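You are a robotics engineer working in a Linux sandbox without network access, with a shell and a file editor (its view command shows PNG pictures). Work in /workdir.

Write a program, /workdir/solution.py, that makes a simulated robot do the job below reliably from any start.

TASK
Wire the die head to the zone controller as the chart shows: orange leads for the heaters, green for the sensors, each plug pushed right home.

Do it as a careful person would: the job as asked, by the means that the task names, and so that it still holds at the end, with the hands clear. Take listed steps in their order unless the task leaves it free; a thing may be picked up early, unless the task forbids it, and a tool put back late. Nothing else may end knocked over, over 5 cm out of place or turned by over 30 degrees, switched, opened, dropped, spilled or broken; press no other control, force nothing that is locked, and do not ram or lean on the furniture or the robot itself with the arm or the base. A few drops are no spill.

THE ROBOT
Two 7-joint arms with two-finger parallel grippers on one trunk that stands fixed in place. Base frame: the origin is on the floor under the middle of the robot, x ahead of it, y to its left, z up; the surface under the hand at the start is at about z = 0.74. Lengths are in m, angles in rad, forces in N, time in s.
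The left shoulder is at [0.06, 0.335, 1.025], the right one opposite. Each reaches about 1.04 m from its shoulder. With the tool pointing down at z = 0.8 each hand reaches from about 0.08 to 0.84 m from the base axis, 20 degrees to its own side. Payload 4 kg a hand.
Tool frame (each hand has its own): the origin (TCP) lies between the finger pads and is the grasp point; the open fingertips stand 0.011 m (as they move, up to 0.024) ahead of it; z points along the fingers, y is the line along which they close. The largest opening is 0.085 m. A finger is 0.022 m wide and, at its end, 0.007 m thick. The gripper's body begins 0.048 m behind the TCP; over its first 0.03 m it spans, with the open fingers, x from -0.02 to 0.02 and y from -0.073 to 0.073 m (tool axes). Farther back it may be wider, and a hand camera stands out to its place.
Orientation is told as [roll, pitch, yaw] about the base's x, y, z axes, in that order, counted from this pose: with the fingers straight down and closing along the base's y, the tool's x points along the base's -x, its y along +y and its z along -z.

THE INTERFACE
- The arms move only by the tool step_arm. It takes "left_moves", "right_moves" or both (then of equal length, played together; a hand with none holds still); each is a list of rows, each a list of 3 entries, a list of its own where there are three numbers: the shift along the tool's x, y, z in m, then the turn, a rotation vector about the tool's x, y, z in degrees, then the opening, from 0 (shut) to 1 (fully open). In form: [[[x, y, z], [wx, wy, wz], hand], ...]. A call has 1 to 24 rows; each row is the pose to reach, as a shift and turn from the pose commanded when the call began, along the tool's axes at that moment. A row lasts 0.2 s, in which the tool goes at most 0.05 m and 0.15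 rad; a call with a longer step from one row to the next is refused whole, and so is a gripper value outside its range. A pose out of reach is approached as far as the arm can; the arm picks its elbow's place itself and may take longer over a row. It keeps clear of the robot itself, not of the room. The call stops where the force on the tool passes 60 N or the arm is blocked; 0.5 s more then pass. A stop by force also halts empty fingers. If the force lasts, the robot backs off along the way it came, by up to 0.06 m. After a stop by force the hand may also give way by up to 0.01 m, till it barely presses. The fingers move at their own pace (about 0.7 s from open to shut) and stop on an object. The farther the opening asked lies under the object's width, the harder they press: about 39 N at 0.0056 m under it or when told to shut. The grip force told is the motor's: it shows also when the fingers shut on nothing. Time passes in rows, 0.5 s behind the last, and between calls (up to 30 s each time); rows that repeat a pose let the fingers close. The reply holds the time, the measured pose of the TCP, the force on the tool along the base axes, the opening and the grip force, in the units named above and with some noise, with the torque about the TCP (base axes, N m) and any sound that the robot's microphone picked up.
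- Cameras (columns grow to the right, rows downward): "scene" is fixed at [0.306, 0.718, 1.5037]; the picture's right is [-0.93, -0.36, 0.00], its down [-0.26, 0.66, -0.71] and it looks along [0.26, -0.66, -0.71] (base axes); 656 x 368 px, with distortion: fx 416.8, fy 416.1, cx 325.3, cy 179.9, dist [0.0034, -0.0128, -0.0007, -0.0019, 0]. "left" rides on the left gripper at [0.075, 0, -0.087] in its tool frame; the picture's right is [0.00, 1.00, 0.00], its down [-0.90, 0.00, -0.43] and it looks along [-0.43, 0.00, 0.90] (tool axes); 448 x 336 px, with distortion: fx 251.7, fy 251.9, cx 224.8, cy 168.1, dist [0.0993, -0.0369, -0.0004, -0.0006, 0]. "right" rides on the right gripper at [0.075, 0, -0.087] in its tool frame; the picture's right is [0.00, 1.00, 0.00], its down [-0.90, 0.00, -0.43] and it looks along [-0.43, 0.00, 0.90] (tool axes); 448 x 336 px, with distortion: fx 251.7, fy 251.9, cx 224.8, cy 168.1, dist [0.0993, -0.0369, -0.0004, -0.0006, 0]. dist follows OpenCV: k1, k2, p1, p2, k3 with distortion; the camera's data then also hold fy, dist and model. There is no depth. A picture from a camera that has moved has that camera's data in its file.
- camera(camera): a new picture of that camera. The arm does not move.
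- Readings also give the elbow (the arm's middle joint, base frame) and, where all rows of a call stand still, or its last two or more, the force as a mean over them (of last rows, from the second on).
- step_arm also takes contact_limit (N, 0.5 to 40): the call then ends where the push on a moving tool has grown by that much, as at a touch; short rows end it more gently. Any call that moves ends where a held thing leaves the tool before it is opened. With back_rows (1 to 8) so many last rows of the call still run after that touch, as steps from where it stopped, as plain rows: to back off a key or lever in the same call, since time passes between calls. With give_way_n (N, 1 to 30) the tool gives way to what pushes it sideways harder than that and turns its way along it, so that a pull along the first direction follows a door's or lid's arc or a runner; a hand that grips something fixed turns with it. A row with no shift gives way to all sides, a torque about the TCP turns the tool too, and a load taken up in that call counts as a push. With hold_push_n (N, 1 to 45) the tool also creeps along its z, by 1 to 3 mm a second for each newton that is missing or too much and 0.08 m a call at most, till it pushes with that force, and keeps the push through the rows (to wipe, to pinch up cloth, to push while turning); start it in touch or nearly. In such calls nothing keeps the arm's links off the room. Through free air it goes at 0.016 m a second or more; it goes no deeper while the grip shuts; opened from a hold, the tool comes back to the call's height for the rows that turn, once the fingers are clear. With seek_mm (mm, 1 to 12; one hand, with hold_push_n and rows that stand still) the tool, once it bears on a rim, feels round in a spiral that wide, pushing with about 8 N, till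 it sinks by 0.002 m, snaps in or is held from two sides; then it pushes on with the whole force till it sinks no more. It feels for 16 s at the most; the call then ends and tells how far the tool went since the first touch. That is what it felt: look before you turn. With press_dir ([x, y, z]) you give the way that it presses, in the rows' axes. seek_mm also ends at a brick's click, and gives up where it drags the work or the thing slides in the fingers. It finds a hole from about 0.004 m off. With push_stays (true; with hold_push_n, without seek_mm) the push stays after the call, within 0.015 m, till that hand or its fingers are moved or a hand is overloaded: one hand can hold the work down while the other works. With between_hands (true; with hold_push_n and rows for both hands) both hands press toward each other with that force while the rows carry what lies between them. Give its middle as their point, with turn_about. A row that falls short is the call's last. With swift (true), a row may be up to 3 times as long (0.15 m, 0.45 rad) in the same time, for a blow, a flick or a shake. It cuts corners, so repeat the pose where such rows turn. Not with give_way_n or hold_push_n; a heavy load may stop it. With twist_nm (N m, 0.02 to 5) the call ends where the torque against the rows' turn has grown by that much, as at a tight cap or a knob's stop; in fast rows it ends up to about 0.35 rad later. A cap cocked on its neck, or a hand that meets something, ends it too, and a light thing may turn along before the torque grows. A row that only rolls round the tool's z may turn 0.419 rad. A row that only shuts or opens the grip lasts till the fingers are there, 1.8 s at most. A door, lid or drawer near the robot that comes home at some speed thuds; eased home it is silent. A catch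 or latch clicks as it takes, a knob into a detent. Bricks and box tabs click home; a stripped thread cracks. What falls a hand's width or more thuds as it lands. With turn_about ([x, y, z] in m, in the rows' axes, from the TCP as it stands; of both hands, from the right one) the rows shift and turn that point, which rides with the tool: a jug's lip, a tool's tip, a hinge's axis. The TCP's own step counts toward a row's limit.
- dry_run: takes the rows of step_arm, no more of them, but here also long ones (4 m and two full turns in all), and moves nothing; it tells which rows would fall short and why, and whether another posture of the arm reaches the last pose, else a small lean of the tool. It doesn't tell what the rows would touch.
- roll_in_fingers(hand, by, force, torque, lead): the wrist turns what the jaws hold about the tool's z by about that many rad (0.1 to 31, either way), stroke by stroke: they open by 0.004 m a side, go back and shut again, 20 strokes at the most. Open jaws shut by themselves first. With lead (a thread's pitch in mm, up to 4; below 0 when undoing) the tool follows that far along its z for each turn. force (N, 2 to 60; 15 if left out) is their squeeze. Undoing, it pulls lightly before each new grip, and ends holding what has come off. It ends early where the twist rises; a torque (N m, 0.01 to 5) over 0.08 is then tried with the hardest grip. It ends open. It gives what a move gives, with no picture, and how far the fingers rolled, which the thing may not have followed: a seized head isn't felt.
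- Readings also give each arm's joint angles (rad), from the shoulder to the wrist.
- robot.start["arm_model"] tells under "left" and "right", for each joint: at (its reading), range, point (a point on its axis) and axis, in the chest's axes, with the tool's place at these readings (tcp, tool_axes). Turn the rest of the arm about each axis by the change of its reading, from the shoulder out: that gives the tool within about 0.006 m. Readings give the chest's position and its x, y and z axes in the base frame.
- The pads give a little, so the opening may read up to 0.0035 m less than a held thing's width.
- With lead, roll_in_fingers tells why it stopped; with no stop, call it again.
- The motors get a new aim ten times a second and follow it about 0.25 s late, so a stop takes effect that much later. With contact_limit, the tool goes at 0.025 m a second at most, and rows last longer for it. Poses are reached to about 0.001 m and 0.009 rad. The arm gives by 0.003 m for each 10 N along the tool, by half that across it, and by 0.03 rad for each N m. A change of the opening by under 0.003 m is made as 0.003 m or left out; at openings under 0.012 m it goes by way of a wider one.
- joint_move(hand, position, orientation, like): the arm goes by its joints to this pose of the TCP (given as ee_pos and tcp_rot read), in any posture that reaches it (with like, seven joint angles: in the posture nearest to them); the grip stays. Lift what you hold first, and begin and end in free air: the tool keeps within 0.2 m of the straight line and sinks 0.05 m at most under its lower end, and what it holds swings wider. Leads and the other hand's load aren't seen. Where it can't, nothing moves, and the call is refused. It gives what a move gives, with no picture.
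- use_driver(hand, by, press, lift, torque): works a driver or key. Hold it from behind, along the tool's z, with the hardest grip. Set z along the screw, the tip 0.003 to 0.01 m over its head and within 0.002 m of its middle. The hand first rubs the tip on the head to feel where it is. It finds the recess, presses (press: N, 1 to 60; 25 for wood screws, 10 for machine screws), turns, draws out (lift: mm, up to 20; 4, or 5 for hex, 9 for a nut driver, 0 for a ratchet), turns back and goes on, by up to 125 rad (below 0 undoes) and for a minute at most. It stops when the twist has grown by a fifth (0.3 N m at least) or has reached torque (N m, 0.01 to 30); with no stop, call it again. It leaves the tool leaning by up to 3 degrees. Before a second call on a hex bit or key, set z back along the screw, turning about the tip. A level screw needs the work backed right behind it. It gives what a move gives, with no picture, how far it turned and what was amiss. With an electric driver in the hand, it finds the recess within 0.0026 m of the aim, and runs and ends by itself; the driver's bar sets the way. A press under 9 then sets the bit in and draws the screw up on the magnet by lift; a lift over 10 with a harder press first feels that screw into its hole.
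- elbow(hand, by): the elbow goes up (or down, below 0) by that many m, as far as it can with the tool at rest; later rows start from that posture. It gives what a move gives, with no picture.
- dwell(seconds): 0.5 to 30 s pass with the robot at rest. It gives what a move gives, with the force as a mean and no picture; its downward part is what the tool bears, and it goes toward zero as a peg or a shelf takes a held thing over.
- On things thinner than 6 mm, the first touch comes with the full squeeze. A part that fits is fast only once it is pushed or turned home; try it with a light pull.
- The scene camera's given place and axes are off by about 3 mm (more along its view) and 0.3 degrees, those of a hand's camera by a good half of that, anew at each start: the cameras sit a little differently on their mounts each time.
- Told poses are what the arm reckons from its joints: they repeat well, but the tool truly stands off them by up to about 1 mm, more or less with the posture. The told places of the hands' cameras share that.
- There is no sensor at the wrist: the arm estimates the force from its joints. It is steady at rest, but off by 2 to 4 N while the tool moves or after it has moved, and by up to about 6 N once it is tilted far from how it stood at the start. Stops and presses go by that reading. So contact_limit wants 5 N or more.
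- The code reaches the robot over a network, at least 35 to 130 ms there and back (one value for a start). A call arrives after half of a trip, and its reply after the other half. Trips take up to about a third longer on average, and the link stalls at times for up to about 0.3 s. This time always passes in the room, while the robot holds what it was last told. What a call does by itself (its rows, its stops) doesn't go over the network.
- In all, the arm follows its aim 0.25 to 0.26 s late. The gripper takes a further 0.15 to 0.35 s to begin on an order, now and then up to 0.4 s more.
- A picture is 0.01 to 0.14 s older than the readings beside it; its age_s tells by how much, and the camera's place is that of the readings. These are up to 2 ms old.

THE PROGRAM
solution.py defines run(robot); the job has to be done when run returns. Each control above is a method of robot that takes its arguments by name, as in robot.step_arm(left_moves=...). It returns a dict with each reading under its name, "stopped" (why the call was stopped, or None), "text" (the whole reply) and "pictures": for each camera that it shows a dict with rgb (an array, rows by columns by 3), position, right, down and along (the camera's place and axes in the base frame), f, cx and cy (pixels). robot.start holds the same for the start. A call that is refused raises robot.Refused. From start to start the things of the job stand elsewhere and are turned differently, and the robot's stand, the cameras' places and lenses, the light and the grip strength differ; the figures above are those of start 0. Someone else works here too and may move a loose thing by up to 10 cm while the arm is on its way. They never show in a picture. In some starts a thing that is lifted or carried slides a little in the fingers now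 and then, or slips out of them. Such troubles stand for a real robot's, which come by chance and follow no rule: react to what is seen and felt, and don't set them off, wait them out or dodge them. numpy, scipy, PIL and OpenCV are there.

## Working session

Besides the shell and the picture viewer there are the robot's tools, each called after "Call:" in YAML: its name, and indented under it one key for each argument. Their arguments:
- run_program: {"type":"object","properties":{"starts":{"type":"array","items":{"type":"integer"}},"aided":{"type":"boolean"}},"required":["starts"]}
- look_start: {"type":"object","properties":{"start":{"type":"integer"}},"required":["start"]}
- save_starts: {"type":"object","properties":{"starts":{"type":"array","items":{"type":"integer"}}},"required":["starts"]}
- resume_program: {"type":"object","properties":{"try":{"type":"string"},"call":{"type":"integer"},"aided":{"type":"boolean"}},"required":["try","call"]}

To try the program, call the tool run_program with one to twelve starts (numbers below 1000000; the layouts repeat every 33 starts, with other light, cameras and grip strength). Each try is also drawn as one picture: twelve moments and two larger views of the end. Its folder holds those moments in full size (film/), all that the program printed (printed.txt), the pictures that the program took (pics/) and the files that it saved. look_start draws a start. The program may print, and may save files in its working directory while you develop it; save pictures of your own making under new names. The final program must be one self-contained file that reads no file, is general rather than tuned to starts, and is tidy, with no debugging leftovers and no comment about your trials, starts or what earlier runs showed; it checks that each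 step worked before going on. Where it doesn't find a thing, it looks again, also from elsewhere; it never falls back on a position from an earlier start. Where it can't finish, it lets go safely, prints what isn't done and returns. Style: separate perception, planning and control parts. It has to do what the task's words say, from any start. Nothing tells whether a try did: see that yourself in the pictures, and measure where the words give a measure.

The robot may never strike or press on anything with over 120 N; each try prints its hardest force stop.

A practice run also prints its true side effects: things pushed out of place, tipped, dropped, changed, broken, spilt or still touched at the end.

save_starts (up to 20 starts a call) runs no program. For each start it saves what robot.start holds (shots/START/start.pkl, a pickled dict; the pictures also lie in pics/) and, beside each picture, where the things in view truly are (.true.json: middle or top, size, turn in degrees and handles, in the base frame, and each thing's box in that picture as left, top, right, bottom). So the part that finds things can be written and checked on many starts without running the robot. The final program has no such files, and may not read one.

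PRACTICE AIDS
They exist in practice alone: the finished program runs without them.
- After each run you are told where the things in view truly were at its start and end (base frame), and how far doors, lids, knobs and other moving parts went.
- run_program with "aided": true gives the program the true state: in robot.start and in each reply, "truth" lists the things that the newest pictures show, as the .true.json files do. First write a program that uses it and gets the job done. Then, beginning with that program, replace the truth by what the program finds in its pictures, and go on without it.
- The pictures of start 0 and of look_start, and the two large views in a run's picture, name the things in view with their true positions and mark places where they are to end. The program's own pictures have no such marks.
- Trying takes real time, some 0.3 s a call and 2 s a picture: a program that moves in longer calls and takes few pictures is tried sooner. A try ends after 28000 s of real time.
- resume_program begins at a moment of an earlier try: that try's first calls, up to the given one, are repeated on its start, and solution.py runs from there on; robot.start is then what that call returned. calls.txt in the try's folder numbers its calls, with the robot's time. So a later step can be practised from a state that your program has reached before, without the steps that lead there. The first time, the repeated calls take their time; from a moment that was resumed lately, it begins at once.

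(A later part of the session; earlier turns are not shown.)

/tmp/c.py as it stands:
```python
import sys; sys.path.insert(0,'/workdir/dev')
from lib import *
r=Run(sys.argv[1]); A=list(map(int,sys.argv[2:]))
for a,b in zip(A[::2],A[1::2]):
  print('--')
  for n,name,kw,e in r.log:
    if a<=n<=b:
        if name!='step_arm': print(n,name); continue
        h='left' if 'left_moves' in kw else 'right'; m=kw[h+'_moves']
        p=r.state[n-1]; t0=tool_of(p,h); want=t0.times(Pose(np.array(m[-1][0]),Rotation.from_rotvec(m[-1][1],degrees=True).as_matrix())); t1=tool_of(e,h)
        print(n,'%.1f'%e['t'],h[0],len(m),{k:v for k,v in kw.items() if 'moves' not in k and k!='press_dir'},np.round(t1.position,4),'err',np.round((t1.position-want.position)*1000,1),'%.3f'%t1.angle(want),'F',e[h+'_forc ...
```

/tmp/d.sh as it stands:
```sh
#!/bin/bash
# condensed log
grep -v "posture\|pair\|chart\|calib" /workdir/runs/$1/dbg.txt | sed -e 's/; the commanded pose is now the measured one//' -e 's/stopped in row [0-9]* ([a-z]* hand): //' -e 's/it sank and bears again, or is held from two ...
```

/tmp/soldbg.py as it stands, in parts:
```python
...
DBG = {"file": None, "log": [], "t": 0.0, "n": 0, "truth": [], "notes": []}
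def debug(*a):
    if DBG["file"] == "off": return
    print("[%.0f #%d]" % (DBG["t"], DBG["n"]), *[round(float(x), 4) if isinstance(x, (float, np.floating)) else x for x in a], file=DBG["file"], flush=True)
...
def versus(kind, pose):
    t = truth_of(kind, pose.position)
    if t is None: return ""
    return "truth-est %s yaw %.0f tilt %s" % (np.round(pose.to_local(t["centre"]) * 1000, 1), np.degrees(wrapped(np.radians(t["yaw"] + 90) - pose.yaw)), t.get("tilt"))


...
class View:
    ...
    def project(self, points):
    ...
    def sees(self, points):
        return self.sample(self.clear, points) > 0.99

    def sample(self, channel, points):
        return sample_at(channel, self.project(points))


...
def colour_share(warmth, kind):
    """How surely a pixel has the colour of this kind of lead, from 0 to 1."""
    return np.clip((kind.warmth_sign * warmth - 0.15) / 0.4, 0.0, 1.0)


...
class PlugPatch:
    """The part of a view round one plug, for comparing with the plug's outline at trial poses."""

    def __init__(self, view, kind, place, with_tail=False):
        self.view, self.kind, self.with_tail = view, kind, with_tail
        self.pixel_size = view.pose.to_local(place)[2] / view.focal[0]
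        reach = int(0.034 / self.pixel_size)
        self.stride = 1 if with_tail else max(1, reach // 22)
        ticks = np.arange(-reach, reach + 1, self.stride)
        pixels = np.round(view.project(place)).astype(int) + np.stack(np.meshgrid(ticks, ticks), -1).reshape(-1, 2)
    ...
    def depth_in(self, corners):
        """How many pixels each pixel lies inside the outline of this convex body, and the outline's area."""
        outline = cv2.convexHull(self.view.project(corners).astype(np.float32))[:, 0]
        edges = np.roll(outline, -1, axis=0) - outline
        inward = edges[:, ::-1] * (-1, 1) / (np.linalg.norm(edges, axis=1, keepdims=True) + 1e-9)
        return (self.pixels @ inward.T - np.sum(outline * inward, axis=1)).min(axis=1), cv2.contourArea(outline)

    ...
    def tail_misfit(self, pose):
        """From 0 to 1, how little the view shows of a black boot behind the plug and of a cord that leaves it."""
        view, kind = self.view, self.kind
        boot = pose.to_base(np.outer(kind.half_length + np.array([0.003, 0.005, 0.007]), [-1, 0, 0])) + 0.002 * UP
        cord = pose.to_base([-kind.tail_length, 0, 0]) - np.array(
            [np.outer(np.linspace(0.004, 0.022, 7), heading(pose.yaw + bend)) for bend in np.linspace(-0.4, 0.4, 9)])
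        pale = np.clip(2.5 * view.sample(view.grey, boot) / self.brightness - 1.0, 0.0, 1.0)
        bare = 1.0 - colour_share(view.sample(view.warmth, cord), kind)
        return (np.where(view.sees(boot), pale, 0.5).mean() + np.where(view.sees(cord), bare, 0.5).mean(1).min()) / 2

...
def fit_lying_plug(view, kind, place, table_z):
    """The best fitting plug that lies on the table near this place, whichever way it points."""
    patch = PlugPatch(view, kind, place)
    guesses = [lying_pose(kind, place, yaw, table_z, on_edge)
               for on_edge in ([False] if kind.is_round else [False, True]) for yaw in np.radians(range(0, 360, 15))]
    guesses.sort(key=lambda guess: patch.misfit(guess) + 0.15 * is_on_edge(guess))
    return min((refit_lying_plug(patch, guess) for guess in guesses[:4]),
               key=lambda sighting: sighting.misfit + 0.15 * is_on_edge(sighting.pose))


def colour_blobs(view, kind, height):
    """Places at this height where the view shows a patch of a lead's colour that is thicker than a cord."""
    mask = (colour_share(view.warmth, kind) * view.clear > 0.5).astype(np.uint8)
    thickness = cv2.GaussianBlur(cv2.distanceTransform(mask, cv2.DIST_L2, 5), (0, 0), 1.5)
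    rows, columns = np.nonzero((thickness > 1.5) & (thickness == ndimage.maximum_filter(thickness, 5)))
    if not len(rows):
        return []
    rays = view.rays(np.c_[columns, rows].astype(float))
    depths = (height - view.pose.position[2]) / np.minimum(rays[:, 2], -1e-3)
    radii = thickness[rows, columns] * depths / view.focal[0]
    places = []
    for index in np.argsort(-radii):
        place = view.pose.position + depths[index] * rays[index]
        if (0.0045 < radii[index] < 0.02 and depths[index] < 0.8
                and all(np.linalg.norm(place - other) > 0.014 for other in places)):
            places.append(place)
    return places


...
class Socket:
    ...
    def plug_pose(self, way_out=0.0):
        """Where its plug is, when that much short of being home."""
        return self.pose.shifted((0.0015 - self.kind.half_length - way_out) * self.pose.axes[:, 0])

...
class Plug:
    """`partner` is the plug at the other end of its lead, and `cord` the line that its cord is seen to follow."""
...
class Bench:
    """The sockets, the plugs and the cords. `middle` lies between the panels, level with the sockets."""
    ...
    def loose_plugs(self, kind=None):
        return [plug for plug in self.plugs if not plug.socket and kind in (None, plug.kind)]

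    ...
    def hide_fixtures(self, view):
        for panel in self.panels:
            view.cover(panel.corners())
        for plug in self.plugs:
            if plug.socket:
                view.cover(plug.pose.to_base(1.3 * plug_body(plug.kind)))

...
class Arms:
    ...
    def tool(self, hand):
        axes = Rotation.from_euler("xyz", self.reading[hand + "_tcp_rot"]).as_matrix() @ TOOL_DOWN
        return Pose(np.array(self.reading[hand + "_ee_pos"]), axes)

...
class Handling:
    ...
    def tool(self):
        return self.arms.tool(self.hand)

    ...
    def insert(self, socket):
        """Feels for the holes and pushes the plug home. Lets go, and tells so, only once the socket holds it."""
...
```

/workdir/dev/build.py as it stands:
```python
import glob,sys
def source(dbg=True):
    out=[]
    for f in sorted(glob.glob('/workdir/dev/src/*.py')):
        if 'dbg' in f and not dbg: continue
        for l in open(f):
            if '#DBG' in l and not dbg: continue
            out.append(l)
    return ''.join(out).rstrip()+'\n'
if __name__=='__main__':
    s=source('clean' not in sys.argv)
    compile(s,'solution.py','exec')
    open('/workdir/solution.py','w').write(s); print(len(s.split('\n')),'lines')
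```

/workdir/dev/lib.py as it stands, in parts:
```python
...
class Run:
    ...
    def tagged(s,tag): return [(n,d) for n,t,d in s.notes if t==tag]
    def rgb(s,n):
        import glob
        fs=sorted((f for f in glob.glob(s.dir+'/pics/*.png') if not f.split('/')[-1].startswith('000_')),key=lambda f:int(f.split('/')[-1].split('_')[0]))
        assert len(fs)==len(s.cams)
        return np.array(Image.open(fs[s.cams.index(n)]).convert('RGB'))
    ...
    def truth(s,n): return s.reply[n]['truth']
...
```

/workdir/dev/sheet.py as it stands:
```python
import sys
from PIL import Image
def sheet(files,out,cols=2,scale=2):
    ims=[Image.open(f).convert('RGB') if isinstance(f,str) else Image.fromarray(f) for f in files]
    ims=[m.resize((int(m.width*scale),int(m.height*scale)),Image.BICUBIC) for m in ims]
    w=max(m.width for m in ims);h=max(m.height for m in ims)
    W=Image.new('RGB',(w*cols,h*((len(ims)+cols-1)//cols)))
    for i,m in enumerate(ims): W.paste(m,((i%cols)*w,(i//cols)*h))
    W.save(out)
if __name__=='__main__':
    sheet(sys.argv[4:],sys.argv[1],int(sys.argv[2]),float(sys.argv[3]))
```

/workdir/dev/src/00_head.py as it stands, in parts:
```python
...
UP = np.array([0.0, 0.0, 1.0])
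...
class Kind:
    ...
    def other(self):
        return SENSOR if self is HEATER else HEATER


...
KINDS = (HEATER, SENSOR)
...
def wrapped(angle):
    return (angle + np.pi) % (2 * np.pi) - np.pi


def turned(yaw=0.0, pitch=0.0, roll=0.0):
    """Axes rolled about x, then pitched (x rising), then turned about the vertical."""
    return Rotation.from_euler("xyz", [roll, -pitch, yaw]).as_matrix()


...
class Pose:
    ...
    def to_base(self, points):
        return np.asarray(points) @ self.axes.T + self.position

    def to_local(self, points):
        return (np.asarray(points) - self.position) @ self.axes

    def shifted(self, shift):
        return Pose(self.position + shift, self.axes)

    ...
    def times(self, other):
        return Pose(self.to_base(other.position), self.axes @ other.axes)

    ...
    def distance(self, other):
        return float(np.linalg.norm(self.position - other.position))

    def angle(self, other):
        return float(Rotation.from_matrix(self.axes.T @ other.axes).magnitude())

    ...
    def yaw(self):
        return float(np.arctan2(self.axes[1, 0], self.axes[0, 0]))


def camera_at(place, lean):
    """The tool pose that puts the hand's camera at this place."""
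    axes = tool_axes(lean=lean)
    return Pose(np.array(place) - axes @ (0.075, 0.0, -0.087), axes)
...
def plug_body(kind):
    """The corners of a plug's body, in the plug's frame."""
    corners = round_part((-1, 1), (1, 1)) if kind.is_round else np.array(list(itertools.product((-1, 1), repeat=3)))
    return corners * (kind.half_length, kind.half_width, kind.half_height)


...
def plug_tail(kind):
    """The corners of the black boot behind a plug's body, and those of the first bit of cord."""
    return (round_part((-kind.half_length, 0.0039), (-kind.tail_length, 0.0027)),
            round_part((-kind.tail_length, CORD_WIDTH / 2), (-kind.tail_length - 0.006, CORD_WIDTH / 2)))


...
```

```bash
cd /workdir && cat > dev/src/30_plugs.py <<'E'
# ----------------------------------------------------------------------------------------------------------------------
# Perception: plugs
# ----------------------------------------------------------------------------------------------------------------------

@dataclass(eq=False)
class Sighting:
    """A plug as seen in a view. `misfit` is near 0 where the picture shows just its outline."""
    kind: Kind
    pose: Pose
    misfit: float
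    view: View

    def is_at(self, kind, place):
        return kind is self.kind and np.linalg.norm(place - self.pose.position) < 0.016


class PlugPatch:
    """The part of a view round one plug, for comparing with the plug's outline at trial poses."""

    def __init__(self, view, kind, place):
        self.view, self.kind = view, kind
        self.pixel_size = view.pose.to_local(place)[2] / view.focal[0]
        self.stride, pixels = self.pick_pixels(np.round(view.project(place)).astype(int), int(0.034 / self.pixel_size))
        pixels = pixels[np.all((pixels >= 0) & (pixels < view.grey.shape[::-1]), axis=1)]
        self.pixels = pixels[view.clear[pixels[:, 1], pixels[:, 0]] > 0.5]
        at = self.pixels[:, 1], self.pixels[:, 0]
        self.colour = colour_share(view.warmth[at], kind)
        self.uncovered = np.maximum(1.0 - 0.8 * view.tinged[kind.other][at], self.colour)
        self.brightness = np.percentile(np.r_[view.grey[at], 0], 70) + 1.0

    def pick_pixels(self, middle, reach):
        stride = max(1, reach // 22)
        ticks = np.arange(-reach, reach + 1, stride)
        return stride, middle + np.stack(np.meshgrid(ticks, ticks), -1).reshape(-1, 2)

    def depth_in(self, corners):
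        """How many pixels each pixel lies inside the outline of this convex body, and the outline's area."""
        outline = cv2.convexHull(self.view.project(corners).astype(np.float32))[:, 0]
        edges = np.roll(outline, -1, axis=0) - outline
        inward = edges[:, ::-1] * (-1, 1) / (np.linalg.norm(edges, axis=1, keepdims=True) + 1e-9)
        return (self.pixels @ inward.T - np.sum(outline * inward, axis=1)).min(axis=1), cv2.contourArea(outline)

    def weights(self, depth):
        """How much each pixel counts: not far outside the outline, and little where another colour lies over it."""
        return self.uncovered * np.clip(2.0 + depth * self.pixel_size / 0.003, 0.0, 1.0)

    def misses(self, pose):
        """Each pixel's difference from a plug's body at this pose."""
        depth, area = self.depth_in(pose.to_base(plug_body(self.kind)))
        on_body = np.clip(0.7 + depth / (1.0 + self.stride), 0.0, 1.0)
        return self.weights(depth) * (self.colour - on_body) * self.stride / np.sqrt(area + 1.0)

    def share_in_view(self, pose):
        depth, area = self.depth_in(pose.to_base(plug_body(self.kind)))
        return np.clip(0.7 + depth / (1.0 + self.stride), 0.0, 1.0).sum() * self.stride ** 2 / (area + 1.0)

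    def outline_misfit(self, pose):
        return float(np.sum(self.misses(pose) ** 2))

    def tail_misfit(self, pose):
        """From 0 to 1, how little the view shows of a black boot behind the plug and of a cord that leaves it."""
        view, kind = self.view, self.kind
        boot = pose.to_base(np.outer(kind.half_length + np.array([0.003, 0.005, 0.007]), [-1, 0, 0])) + 0.002 * UP
        cord = pose.to_base([-kind.tail_length, 0, 0]) - np.array(
            [np.outer(np.linspace(0.004, 0.022, 7), turned(bend) @ pose.axes[:, 0])
             for bend in np.linspace(-0.4, 0.4, 9)])
        pale = np.clip(2.5 * view.sample(view.grey, boot) / self.brightness - 1.0, 0.0, 1.0)
        bare = 1.0 - colour_share(view.sample(view.warmth, cord), kind)
        return (np.where(view.sees(boot), pale, 0.5).mean() + np.where(view.sees(cord), bare, 0.5).mean(1).min()) / 2

    def misfit(self, pose):
        return self.outline_misfit(pose) + max(0.0, 0.9 - self.share_in_view(pose)) + 0.4 * self.tail_misfit(pose)

    def sighting(self, pose):
        return Sighting(self.kind, pose, self.misfit(pose), self.view)


class HeldPatch(PlugPatch):
    """A strip along a plug between the fingers. The place of the black boot in its outline shows how it is pitched."""

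    def pick_pixels(self, middle, reach):
        half_width = int(0.0065 / self.pixel_size)
        ticks = np.arange(-half_width, half_width + 1), np.arange(-reach, reach + 1)
        return 1, middle + np.stack(np.meshgrid(*ticks), -1).reshape(-1, 2)

    def misses(self, pose):
        depths = [self.depth_in(pose.to_base(part))[0] for part in (plug_body(self.kind), *plug_tail(self.kind))]
        body, boot, cord = [np.clip(edge + depth / 2.5, 0.0, 1.0) for depth, edge in zip(depths, (0.8, 0.1, 0.8))]
        backdrop = self.colour * (self.pixels[:, 1] < self.pixels[:, 1].mean())
        coloured = np.maximum(np.maximum(body, backdrop) * (1.0 - boot), cord)
        return self.weights(np.max(depths, axis=0)) * (self.colour - coloured) * self.pixel_size / 0.018


def nudged(pose, change):
    """The pose after a shift along its x, y and z, a turn about the vertical, a pitch and a roll."""
    return Pose(pose.position + turned(pose.yaw) @ change[:3],
                turned(change[3] + pose.yaw, change[4]) @ turned(-pose.yaw) @ pose.axes @ turned(roll=change[5]))


def fit_plug(patches, guess, stiffness=0.01, x=0.0, y=0.0, z=0.0, yaw=0.0, pitch=0.0, roll=0.0):
    """The pose that fits the patches best. It differs from the guess in the given ways, by about the given amounts."""
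    spreads = np.diag([x, y, z, yaw, pitch, roll])
    spreads = spreads[spreads.any(axis=1)]

    def misses(changes):
        pose = nudged(guess, changes @ spreads)
        return np.concatenate([patch.misses(pose) for patch in patches] + [stiffness * changes])

    def slopes(changes):
        return np.transpose([(misses(changes + step) - misses(changes - step)) / 0.1
                             for step in 0.05 * np.eye(len(spreads))])

    fit = least_squares(misses, np.zeros(len(spreads)), slopes, xtol=1e-2, ftol=1e-2, max_nfev=12)
    return nudged(guess, fit.x @ spreads)


def lying_pose(kind, place, yaw, table_z, on_edge=False):
    height = kind.half_width if on_edge else kind.half_height
    return Pose(np.r_[place[:2], table_z + height], turned(yaw, roll=np.pi / 2 * on_edge))


def is_on_edge(pose):
    return abs(pose.axes[2, 1]) > abs(pose.axes[2, 2])


def fit_on_level(patches, guess):
    return fit_plug(patches, guess, x=0.004, y=0.004, yaw=0.25)


def fit_lying_plug(view, kind, place, table_z):
    """The best fitting plug that lies on the table near this place, whichever way it points."""
    patch = PlugPatch(view, kind, place)
    guesses = [lying_pose(kind, place, yaw, table_z, on_edge)
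               for on_edge in ([False] if kind.is_round else [False, True]) for yaw in np.radians(range(0, 360, 15))]
    guesses.sort(key=lambda guess: patch.outline_misfit(guess) + 0.4 * patch.tail_misfit(guess)
                 + 0.15 * is_on_edge(guess))
    return min((patch.sighting(fit_on_level([patch], guess)) for guess in guesses[:4]),
               key=lambda sighting: sighting.misfit + 0.15 * is_on_edge(sighting.pose))


def colour_blobs(view, kind, height):
    """Places at this height where the view shows a patch of a lead's colour that is thicker than a cord."""
    mask = (colour_share(view.warmth, kind) * view.clear > 0.5).astype(np.uint8)
    thickness = cv2.GaussianBlur(cv2.distanceTransform(mask, cv2.DIST_L2, 5), (0, 0), 1.5)
    rows, columns = np.nonzero((thickness > 1.5) & (thickness == ndimage.maximum_filter(thickness, 5)))
    if not len(rows):
        return []
    rays = view.rays(np.c_[columns, rows].astype(float))
    depths = (height - view.pose.position[2]) / np.minimum(rays[:, 2], -1e-3)
    radii = thickness[rows, columns] * depths / view.focal[0]
    places = []
    for index in np.argsort(-radii):
        place = view.pose.position + depths[index] * rays[index]
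        if (0.0045 < radii[index] < 0.02 and depths[index] < 0.8
                and all(np.linalg.norm(place - other) > 0.014 for other in places)):
            places.append(place)
    return places


def cross_check(sighting, views):
    """The sighting as all views tell it: they show if cords have raised or tilted the plug."""
    kind, flat = sighting.kind, sighting.pose
    views = [view for view in views
             if view.sees(flat.position) and np.linalg.norm(view.pose.position - flat.position) < 0.5]
    if len(views) < 2:
        return sighting

    def patches(pose):
        return [PlugPatch(view, kind, pose.position) for view in views]

    def misfit(pose):
        return np.mean([patch.outline_misfit(pose) + 0.3 * max(0.0, 0.9 - patch.share_in_view(pose))
                        for patch in patches(pose)])

    flat = fit_on_level(patches(flat), flat)
    if misfit(flat) > 0.05:
        ray = sighting.view.pose.position - sighting.pose.position
        raised = min((sighting.pose.shifted(rise * ray / ray[2]) for rise in np.arange(0.0, 0.06, 0.004)), key=misfit)
        raised = fit_plug(patches(raised), raised, 0.03, 0.004, 0.004, 0.004, 0.25, 0.25, 0.3 * (not kind.is_round))
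        sighting.extra = (misfit(flat), misfit(raised), raised, len(views))  #DBG
        is_off_table = raised.position[2] > flat.position[2] + 0.0025
        if is_off_table and misfit(raised) < 0.8 * misfit(flat) - 0.01:
            flat = raised
    best = min((patch.sighting(flat) for patch in patches(flat)), key=lambda seen: seen.misfit)
    best.misfit = (best.misfit + misfit(flat)) / 2
    best.extra = getattr(sighting, "extra", None); best.first = sighting  #DBG
    return best


def distinct(rated):
    """The best rated of each group of (rating, sighting) that show the same plug."""
    found = []
    for _, sighting in sorted(rated, key=lambda entry: entry[0]):
        if not any(other.is_at(sighting.kind, sighting.pose.position) for other in found):
            found.append(sighting)
    return found


def find_loose_plugs(views, table_z, expected, is_wanted):
    """The plugs that lie on the table, or on cords, in these views.

    The expected plugs get the benefit of the doubt where a cord hides them in part.
    """
    rated = []
    for plug, view in itertools.product(expected, views):
        if view.sees(plug.pose.position):
            guess = lying_pose(plug.kind, plug.pose.position, plug.pose.yaw, table_z, is_on_edge(plug.pose))
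            patch = PlugPatch(view, plug.kind, guess.position)
            sighting = patch.sighting(fit_on_level([patch], guess))
            rated.append((sighting.misfit - 0.08, sighting))
    blobs = [(view, kind, place) for view in views for kind in KINDS
             for place in colour_blobs(view, kind, table_z + kind.half_height) if is_wanted(kind, place)]
    for view, kind, place in sorted(blobs, key=lambda blob: np.linalg.norm(blob[2] - blob[0].pose.position)):
        if not any(seen.misfit < 0.12 and seen.is_at(kind, place) for _, seen in rated):
            sighting = fit_lying_plug(view, kind, place, table_z)
            rated.append((sighting.misfit + 0.15 * is_on_edge(sighting.pose), sighting))
    likely = distinct((rating + 0.16 * seen.view.pose.distance(seen.pose), seen) for rating, seen in rated
                      if rating < 0.5)
    checked = [cross_check(sighting, views) for sighting in likely]
    return distinct((sighting.misfit, sighting) for sighting in checked if sighting.misfit < 0.45)


def fit_held_plug(view, kind, held):
    """A plug's pose in the tool's frame, near the expected one; None where the view does not show it well."""
    expected = view.tool.times(held)
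    patch = HeldPatch(view, kind, expected.position)
    poses = [fit_plug([patch], nudged(expected, (0, 0, 0, 0, pitch, 0)), 0.02, x=0.005, y=0.001, pitch=0.2)
             for pitch in (0.0, -0.35, 0.35)]
    pose = min(poses, key=lambda pose: patch.outline_misfit(pose) + 0.06 * pose.angle(expected)
               + 3 * pose.distance(expected))
    debug("held", (expected.to_local(pose.position) * 1000).round(1), "pitch", np.degrees(pose.pitch - expected.pitch).round(1), round(patch.outline_misfit(pose), 2), versus(kind, pose))  #DBG
    if patch.outline_misfit(pose) > 0.12:
        return None
    if pose.angle(expected) < 0.11:
        pose = fit_plug([patch], expected, 0.02, x=0.005, y=0.001)
    return Pose(view.tool.to_local(pose.position) * (1, 0, 1), view.tool.axes.T @ pose.axes)


E
python3 - <<'E'
p='/workdir/dev/src/00_head.py'; s=open(p).read()
s=s.replace('''        return float(np.arctan2(self.axes[1, 0], self.axes[0, 0]))
''','''        return float(np.arctan2(self.axes[1, 0], self.axes[0, 0]))

    @property
    def pitch(self):
        return float(np.arcsin(np.clip(self.axes[2, 0], -1.0, 1.0)))
''')
open(p,'w').write(s)
E
cat > /tmp/s1.py <<'E'
import sys; sys.path.insert(0,'/workdir/dev')
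from lib import *
import time,soldbg
soldbg.DBG['file']='off'
rows=[]; miss=[]; ghosts=[]; TT=[]
for run in sys.argv[2:]:
    r=Run(run); S=r.tagged('survey'); prev=None
    for i,(n,d) in enumerate(S):
        if i%int(sys.argv[1])==0:
            b=Bench(r.panels,[(0,1),(1,0),(2,2)])
            for j,(kind,pose,sock,cord,seen,partner) in enumerate(d[1]):
                p=Plug(kind,prev[j][1] if prev and j<len(prev) else pose)
                if sock is not None: p.socket=b.sockets[sock]; p.pose=pose
                if prev or sock is not None: b.plugs.append(p)
            cams=[c for c in r.cams if c<=n][-d[0]:][:6]; V=[r.view(c) for c in cams]
            for v in V: b.hide_fixtures(v)
            t0=time.time(); F=find_loose_plugs(V,b.table_z,b.loose_plugs(),lambda k,p:-0.45<b.middle.to_local(p)[0]<0.2); TT.append(time.time()-t0)
            T={tuple(np.round(t['centre'],2)):t for c in cams for t in r.truth(c) if t['name'].endswith('plug')}.values()
            T=[t for t in T if min(np.linalg.norm(s.plug_pose().position-t['centre']) for s in b.sockets)>0.012]
            used=set()
            for t in T:
                c=[f for f in F if f.kind.name in t['name'] and np.linalg.norm(f.pose.position-t['centre'])<0.02]
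                if not c: miss.append((run[4:],n,t['name'][:5],t['centre'],t['tilt'])); continue
                f=min(c,key=lambda f:np.linalg.norm(f.pose.position-t['centre'])); used.add(f)
                e=(np.array(t['centre'])-f.pose.position)*1000
                ey=np.degrees(wrapped(np.radians(t['yaw']+90)-f.pose.yaw))
                rows.append((run[4:],n,f.kind.name,t['centre'][2]-0.74-f.kind.half_height,t['tilt'],e,ey,f,t))
            ghosts+=[(run[4:],n,f.kind.name,f.pose.position.round(3),round(f.misfit,2)) for f in F if f not in used]
        prev=d[1]
flat=[x for x in rows if x[3]<0.0015 and abs(x[4]-90)<5]
E=np.array([x[5] for x in flat]); Y=np.array([x[6] for x in flat])
print('flat',len(flat),E.mean(0).round(1),E.std(0).round(1),np.abs(E).max(0).round(1),'yaw',np.median(abs(Y)).round(1),'misfit',np.percentile([x[7].misfit for x in flat],[50,90,100]).round(2),'time',np.mean(TT).round(1),np.max(TT).round(1))
last=None
for x in rows:
    f=x[7]
    if not(x[3]<0.0015 and abs(x[4]-90)<5) or np.linalg.norm(x[5][:2])>4.5 or abs(x[5][2])>2.5 or abs(x[6])>8:
        if last==(x[0],x[8]['centre']): continue
        last=(x[0],x[8]['centre'])
        print(x[0],x[1],x[2],'up %.0f tilt %d'%(x[3]*1000,x[4]),'err',x[5].round(0),'yaw %.0f pitch %.0f roll %.0f mis %.2f'%(x[6],np.degrees(f.pose.pitch),np.degrees(np.arcsin(f.pose.axes[2,1])),f.misfit),'flat %.2f raised %.2f z %.0f p %.0f nv %d'%(f.extra[0],f.extra[1],(f.extra[2].position[2]-.74-f.kind.half_height)*1000,np.degrees(f.extra[2].pitch),f.extra[3]) if getattr(f,'extra',None) else '')
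print('miss',miss); print('ghost',ghosts)
E
python3 /tmp/s1.py 2 009_start4 009_start2 >/tmp/o1 2>&1 & sleep 2; python3 /tmp/s1.py 1 009_start14 009_start19 >/tmp/o2 2>&1; wait; cat /tmp/o1 /tmp/o2 | cut -c1-900
```

```text
flat 88 [-0.9 -0.1 -0.7] [1.2 1.  0.4] [2.7 2.  1.1] yaw 0.7 misfit [0.05 0.07 0.1 ] time 1.2 2.1
start4 386 heater up 0 tilt 90 err [-1. -0. -0.] yaw -178 pitch 0 roll 0 mis 0.10 flat 0.12 raised 0.11 z 4 p -5 nv 3
start4 386 heater up 2 tilt 81 err [ 2. -3. -3.] yaw -171 pitch 6 roll 0 mis 0.09 flat 0.16 raised 0.12 z 5 p 6 nv 4
start4 434 heater up 0 tilt 90 err [-1. -0. -0.] yaw -179 pitch 0 roll 0 mis 0.09 flat 0.12 raised 0.11 z 4 p -6 nv 3
start4 434 heater up 2 tilt 81 err [ 2. -2. -3.] yaw -170 pitch 3 roll -0 mis 0.09 flat 0.16 raised 0.11 z 5 p 3 nv 4
start4 470 heater up 0 tilt 90 err [-1. -0. -0.] yaw -179 pitch 0 roll 0 mis 0.10 flat 0.12 raised 0.11 z 4 p -6 nv 3
start4 470 heater up 2 tilt 81 err [ 1. -3. -3.] yaw -171 pitch 4 roll -0 mis 0.09 flat 0.15 raised 0.11 z 5 p 4 nv 4
start4 494 heater up 0 tilt 90 err [-1. -0. -0.] yaw -179 pitch 0 roll 0 mis 0.10 flat 0.13 raised 0.11 z 4 p -6 nv 3
start4 494 heater up 2 tilt 81 err [ 2. -2. -3.] yaw -170 pitch 3 roll 0 mis 0.10 flat 0.15 raised 0.11 z 5 p 3 nv 4
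start4 518 heater up 0 tilt 90 err [-1. -0. -0.] yaw -180 pitch 0 roll 0 mis 0.10 flat 0.12 raised 0.11 z 4 p -4 nv 3
start4 518 heater up 2 tilt 81 err [ 2. -3. -3.] yaw -170 pitch 2 roll -0 mis 0.10 flat 0.16 raised 0.11 z 5 p 2 nv 4
start4 560 heater up 2 tilt 82 err [-2. -1.  2.] yaw -10 pitch 0 roll 0 mis 0.15 flat 0.20 raised 0.16 z 4 p -3 nv 4
start4 609 heater up 7 tilt 60 err [ 1. -2. -1.] yaw -176 pitch -15 roll -0 mis 0.13 flat 0.23 raised 0.16 z 8 p -15 nv 3
miss []
ghost [('start4', 30, 'sensor', array([ 0.648, -0.332,  0.747]), np.float32(0.07)), ('start4', 30, 'sensor', array([ 0.694, -0.259,  0.747]), np.float32(0.07)), ('start4', 85, 'sensor', array([ 0.694, -0.259,  0.747]), np.float32(0.07)), ('start4', 85, 'sensor', array([ 0.647, -0.332,  0.747]), np.float32(0.08)), ('start4', 139, 'sensor', array([ 0.647, -0.332,  0.747]), np.float32(0.07)), ('start4', 139, 'sensor', array([ 0.694, -0.259,  0.747]), np.float32(0.07)), ('start4', 192, 'sensor', array([ 0.694, -0.259,  0.747]), np.float32(0.07)), ('start4', 192, 'sensor', array([ 0.647, -0.332,  0.747]), np.float32(0.07)), ('start4', 243, 'sensor', array([ 0.693, -0.259,  0.747]), np.float32(0.07)), ('start4', 243, 'sensor', array([ 0.647, -0.332,  0.747]), np.float32(0.09)), ('start4', 286, 'sensor', array([ 0.693, -0.259,  0.747]), np.float32(0.07)), ('start4', 286, 'sensor', array([ 0.647
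flat 197 [ 0.2 -0.6 -0.7] [1.1 0.9 0.5] [2.3 2.4 3.7] yaw 0.7 misfit [0.05 0.1  0.14] time 1.3 3.3
start14 497 heater up 1 tilt 84 err [-0. -2. -0.] yaw 2 pitch 0 roll 0 mis 0.04 
start14 583 heater up 2 tilt 80 err [ 0. -2.  1.] yaw 1 pitch 0 roll 0 mis 0.07 flat 0.08 raised 0.06 z 3 p -11 nv 3
start19 30 sensor up 0 tilt 90 err [ 1.  1. -4.] yaw 0 pitch 9 roll 14 mis 0.03 flat 0.06 raised 0.03 z 4 p 9 nv 3
start19 436 heater up 3 tilt 75 err [-2. -0.  3.] yaw 13 pitch 0 roll 0 mis 0.06 flat 0.07 raised 0.05 z 2 p -13 nv 3
start19 458 heater up 29 tilt 111 err [-0. -2. -2.] yaw 148 pitch 15 roll 0 mis 0.03 flat 0.57 raised 0.03 z 31 p 15 nv 3
start19 484 heater up 5 tilt 66 err [-2. -2. -2.] yaw 173 pitch -17 roll -0 mis 0.11 flat 0.18 raised 0.12 z 7 p -17 nv 4
miss []
ghost [('start14', 30, 'sensor', array([ 0.576, -0.206,  0.748]), np.float64(0.04)), ('start14', 30, 'sensor', array([ 0.55 , -0.285,  0.748]), np.float64(0.04)), ('start14', 56, 'sensor', array([ 0.55 , -0.285,  0.748]), np.float64(0.04)), ('start14', 56, 'sensor', array([ 0.576, -0.206,  0.748]), np.float64(0.04)), ('start14', 83, 'sensor', array([ 0.576, -0.206,  0.748]), np.float64(0.04)), ('start14', 83, 'sensor', array([ 0.55 , -0.285,  0.748]), np.float64(0.04)), ('start14', 110, 'sensor', array([ 0.576, -0.207,  0.748]), np.float64(0.04)), ('start14', 110, 'sensor', array([ 0.55 , -0.285,  0.748]), np.float64(0.04)), ('start14', 131, 'sensor', array([ 0.576, -0.206,  0.748]), np.float64(0.04)), ('start14', 131, 'sensor', array([ 0.55 , -0.285,  0.748]), np.float64(0.04)), ('start14', 158, 'sensor', array([ 0.576, -0.206,  0.748]), np.float64(0.04)), ('start14', 158, 'sensor', arr
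```

```bash
cd /workdir && /tmp/d.sh 009_start14 | cut -c1-160 | awk -F'[# ]' '$2>=660' | grep -v "inspect.* -\?0\.[0-9]* 0\.0[0-9]* 0\.[5-7][0-9]* True" | tail -22; /tmp/d.sh 009_start14 | grep "==\|FAILED\|pop" | cut -c1-110 | head -50
```

```text
#692 ~ step_arm sank snap
#692 seek 5 [ 2.2 -1.4 -1.2]
#707 inspect heater socket 2 of the controller 8.9 0.0 0.9 True
#714 push home heater socket 2 of the controller True 0.0229
#715 ~ step_arm the held thing left the tool None
#716 inspect heater socket 3 of the controller 1.2 0.0 0.7 True
#716 inspect sensor socket 1 of the die head 4.7 0.0 0.8 False
#721 ~ step_arm None snap
#725 push home sensor socket 1 of the die head True 0.0376
#726 ~ step_arm the held thing left the tool None
#727 inspect heater socket 2 of the die head 1.1 0.0 0.7 True
#740 inspect heater socket 2 of the controller 6.9 0.0 0.8 True
#746 push home heater socket 2 of the controller True 0.0301
#748 inspect heater socket 3 of the controller 1.4 0.0 0.7 True
#748 inspect heater socket 2 of the die head 1.3 0.0 0.7 True
#761 inspect heater socket 2 of the controller 5.8 0.0 0.8 True
#767 push home heater socket 2 of the controller True 0.0301
#769 inspect heater socket 3 of the controller 1.2 0.0 0.7 True
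#769 inspect heater socket 2 of the die head 1.5 0.0 0.7 True
#782 inspect heater socket 2 of the controller 5.3 0.0 0.8 True
#782 inspect heater socket 3 of the controller 1.3 0.0 0.7 True
#782 inspect heater socket 2 of the die head 1.2 0.0 0.7 True
#30 == plug 10 sensor [-0.121 -0.096] 13 -> 9 right lean 12 entry [0. 0. 5.] risk 0.00 cost 0.65
#56 == plug 11 sensor [-0.139 -0.013] 19 -> 1 left lean 12 entry [0. 0. 5.] risk 0.00 cost -0.49
#83 == plug 1 heater [-0.094 0.043] -6 -> 8 right lean 12 entry [0. 0. 5.] risk 0.00 cost 0.76
#110 == plug 3 heater [-0.121 0.13 ] 39 -> [-0.154 0.09 ] left lean 3 entry [0. 0. 5.] CORD risk 0.62 cost 0.6
#131 == plug 3 heater [-0.085 0.123] 27 -> 0 left lean 12 entry [ 0. -45. 21.] risk 1.28 cost 0.80
#158 == plug 4 heater [-0.042 -0.259] 10 -> 10 right lean 12 entry [0. 0. 5.] risk 0.00 cost 1.13
#185 == plug 5 heater [-0.054 -0.171] 12 -> 4 right lean 22 entry [-45. -0. 5.] risk 0.18 cost -0.19
#213 == plug 6 sensor [-0.162 -0.281] -15 -> 11 right lean 12 entry [0. 0. 5.] risk 0.00 cost 1.44
#239 == plug 7 sensor [-0.135 -0.207] -11 -> 5 left lean 22 entry [-60. 0. 5.] risk 0.24 cost -0.14
#252 FAILED
#261 == plug 7 sensor [-0.135 -0.211] -12 -> [-0.189 -0.12 ] right lean 3 entry [0. 0. 5.] CORD risk 0.62 cost
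#282 == plug 7 sensor [-0.14 -0.164] -60 -> 5 left lean 12 entry [0. 0. 5.] risk 1.00 cost 0.82
#308 == plug 9 sensor [-0.072 0.174] 7 -> 7 right lean 33 entry [-80. 0. 5.] risk 0.32 cost 1.67
#322 FAILED
#331 == plug 9 sensor [-0.058 0.181] 23 -> 7 right lean 33 entry [0. 0. 5.] risk 1.00 cost 2.59
#343 FAILED
#352 == plug 8 sensor [-0.078 0.259] 11 -> 3 right lean 33 entry [-30. -0. 5.] risk 0.12 cost 2.81
#365 FAILED
#374 == plug 2 heater [-0.031 0.431] 16 -> 2 left lean 12 entry [0. 0. 5.] risk 0.00 cost 2.87
#401 == plug 0 heater [-0.008 0.347] 29 -> [-0.291 0.09 ] left lean 3 entry [0. 0. 5.] CORD risk 1.71 cost 2.2
#421 == plug 0 heater [-0.175 0.137] 33 -> 6 right lean 12 entry [ -0. -45. 21.] risk 1.36 cost 0.92
#437 FAILED
#446 == plug 0 heater [-0.151 0.151] 64 -> 6 right lean 12 entry [0. 0. 5.] risk 1.63 cost 1.45
#473 == plug 9 sensor [-0.044 0.189] 5 -> 7 left lean 22 entry [-60. 45. 17.] risk 1.40 cost 3.08
#488 ~ step_arm None pop
#488 FAILED
#497 == plug 3 heater [-0.083 0.287] 23 -> 0 left lean 12 entry [ 0. -25. 21.] risk 2.20 cost 1.69
#506 FAILED
#515 == plug 3 heater [-0.083 0.287] 23 -> 0 left lean 12 entry [ 0. -25. 21.] risk 2.20 cost 2.49
#524 FAILED
#533 == plug 3 heater [-0.083 0.287] 24 -> [-0.189 0.15 ] left lean 3 entry [-30. 45. 7.] CORD risk 1.94 cost 
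#554 == plug 9 sensor [-0.11 0.225] 31 -> 7 right lean 22 entry [0. 0. 5.] risk 0.00 cost 1.98
#556 FAILED
#565 == plug 3 heater [-0.123 0.286] 11 -> 0 left lean 12 entry [35. -0. 5.] risk 2.14 cost 2.10
#574 FAILED
#583 == plug 3 heater [-0.117 0.289] 27 -> 0 left lean 12 entry [20. 0. 5.] risk 2.08 cost 2.21
#619 == plug 3 heater [-0.06 0.289] 18 -> 0 left lean 12 entry [0. 0. 5.] risk 0.00 cost 0.09
#645 == plug 9 sensor [-0.11 0.224] 30 -> 7 left lean 12 entry [-60. -0. 5.] risk 0.35 cost 2.54
#676 == plug 8 sensor [-0.144 0.259] 65 -> 3 left lean 12 entry [0. 0. 5.] risk 0.00 cost -0.23
```

```bash
cd /workdir && python3 /tmp/c.py 009_start14 708 715 741 747 762 768 | cut -c1-150; python3 - <<'E'
import sys; sys.path.insert(0,'/workdir/dev')
from lib import *
r=Run('009_start14'); b=Bench(r.panels,[(0,1),(1,0),(2,2)]); s=b.sockets[2]; last=None
for n in r.cams:
    for t in r.truth(n):
        if 'plug' in t['name'] and np.linalg.norm(s.plug_pose().position-t['centre'])<0.02:
            cur=(tuple((s.plug_pose().to_local(t['centre'])*1000).round()),t['yaw'],t['tilt'])
            if cur!=last: print(n,*map(float,cur[0]),*cur[1:]); last=cur
ims=[]
for n in (705,738,780):
    n=min((c for c in r.cams if 'left' in r.reply[c]['pictures']),key=lambda c:abs(c-n)); v=r.view(n); c=v.project(s.plug_pose().position).astype(int)
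    ims.append(cv2.resize(r.rgb(n)[c[1]-70:c[1]+40,c[0]-70:c[0]+70],None,fx=3,fy=3,interpolation=cv2.INTER_CUBIC))
Image.fromarray(np.hstack(ims)).save('v/a.png')
E
```

```text
--
708 980.6 l 11 {} [0.6787 0.1856 0.8382] err [ 1.5  0.3 -0.7] 0.002 F [-0.8, 2.6, 1.3] w 0.0295   
709 982.5 l 7 {'contact_limit': 9.0} [0.683  0.186  0.8094] err [-0.4  0.7 -0.2] 0.003 F [0.2, 1.2, 2.1] w 0.0295   
710 983.8 l 1 {} [0.683  0.1846 0.8098] err [ 0.  -1.4  0.4] 0.005 F [0.1, -0.7, 2.2] w 0.0173   
711 984.6 l 1 {} [0.683  0.1846 0.8098] err [0. 0. 0.] 0.000 F [0.3, -0.8, 2.1] w 0.0173   
712 986.7 l 8 {'hold_push_n': 45.0} [0.7006 0.1835 0.8152] err [17.6 -1.1  5.4] 0.046 F [-37.4, 2.1, 17.3] w 0.0124   [-0.106, 1.093, -0.85, 1.143, -2
713 988.6 l 1 {} [0.7011 0.1823 0.8114] err [ 0.5 -1.2 -3.8] 0.009 F [-40.0, 1.8, 15.2] w 0.0331   
714 989.4 l 1 {} [0.7009 0.1836 0.8131] err [-0.2  1.3  1.7] 0.005 F [-37.7, 2.1, 15.5] w 0.0229   
715 991.0 l 7 {} [0.7006 0.1864 0.8583] err [  9.2   3.4 -84. ] 0.014 F [-0.8, 2.2, 1.4] w 0.0248  stopped in row 4 (left hand): the held thing left  
--
741 1029.2 l 11 {} [0.6786 0.1854 0.8384] err [-0.6  0.1 -0.5] 0.006 F [-1.4, 1.6, 1.7] w 0.0304   
742 1031.1 l 7 {'contact_limit': 9.0} [0.6858 0.1853 0.8089] err [ 0.3  0.  -0.7] 0.005 F [0.3, 1.6, 2.9] w 0.0304   
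743 1032.4 l 1 {} [0.6852 0.1842 0.8094] err [-0.6 -1.1  0.5] 0.007 F [-0.8, -0.7, 2.8] w 0.0176   
744 1033.2 l 1 {} [0.6852 0.1842 0.8094] err [0. 0. 0.] 0.000 F [-0.7, -0.6, 2.8] w 0.0176   
745 1035.3 l 8 {'hold_push_n': 45.0} [0.7009 0.1838 0.8057] err [15.7 -0.4 -3.7] 0.059 F [-38.2, 2.0, 9.0] w 0.0176   [-0.094, 1.103, -0.826, 1.131, -
746 1036.5 l 1 {} [0.7011 0.1789 0.8045] err [ 0.2 -4.9 -1.2] 0.010 F [-40.2, -1.3, 7.4] w 0.0301   
747 1038.4 l 7 {} [0.7066 0.1854 0.9379] err [14.7  6.7  4.1] 0.057 F [-0.9, 2.3, 1.5] w 0.0295   [-0.11, 0.937, -0.897, 1.035, -2.323, -1.271, -0.66]
--
762 1056.2 l 11 {} [0.6804 0.1854 0.8376] err [ 0.1  0.1 -1.3] 0.005 F [-1.2, 1.1, 0.9] w 0.0304   
763 1058.2 l 7 {'contact_limit': 9.0} [0.6862 0.1855 0.8103] err [-0.3  0.2  0.7] 0.005 F [-1.1, 2.3, 1.7] w 0.0304   
764 1059.3 l 1 {} [0.6858 0.1846 0.8103] err [-0.4 -0.9  0. ] 0.002 F [-1.1, 1.5, 1.6] w 0.018   
765 1060.1 l 1 {} [0.6858 0.1847 0.8103] err [0.  0.1 0. ] 0.001 F [-1.4, 0.9, 1.8] w 0.018   
766 1062.2 l 8 {'hold_push_n': 45.0} [0.7007 0.1839 0.8057] err [14.9 -0.8 -4.6] 0.055 F [-38.8, 1.7, 8.1] w 0.0176   [-0.091, 1.094, -0.806, 1.136, -
767 1063.4 l 1 {} [0.701  0.1788 0.8049] err [ 0.3 -5.1 -0.8] 0.005 F [-39.8, -0.8, 6.9] w 0.0301   
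768 1066.1 l 7 {} [0.7058 0.186  0.938 ] err [13.9  7.7  3.8] 0.060 F [0.0, 1.7, 1.8] w 0.0295   [-0.105, 0.929, -0.876, 1.04, -2.339, -1.262, -0.658]
394 -0.0 -2.0 -1.0 -90.0 90
414 -0.0 -2.0 -1.0 -89.0 90
439 -5.0 -2.0 -2.0 -92.0 93
455 -5.0 -2.0 -3.0 -90.0 96
458 -6.0 -2.0 -3.0 -90.0 94
483 -6.0 -2.0 -7.0 -93.0 107
490 -8.0 -2.0 -4.0 -91.0 97
729 -6.0 -2.0 -3.0 -90.0 94
750 -5.0 -2.0 -2.0 -90.0 93
```

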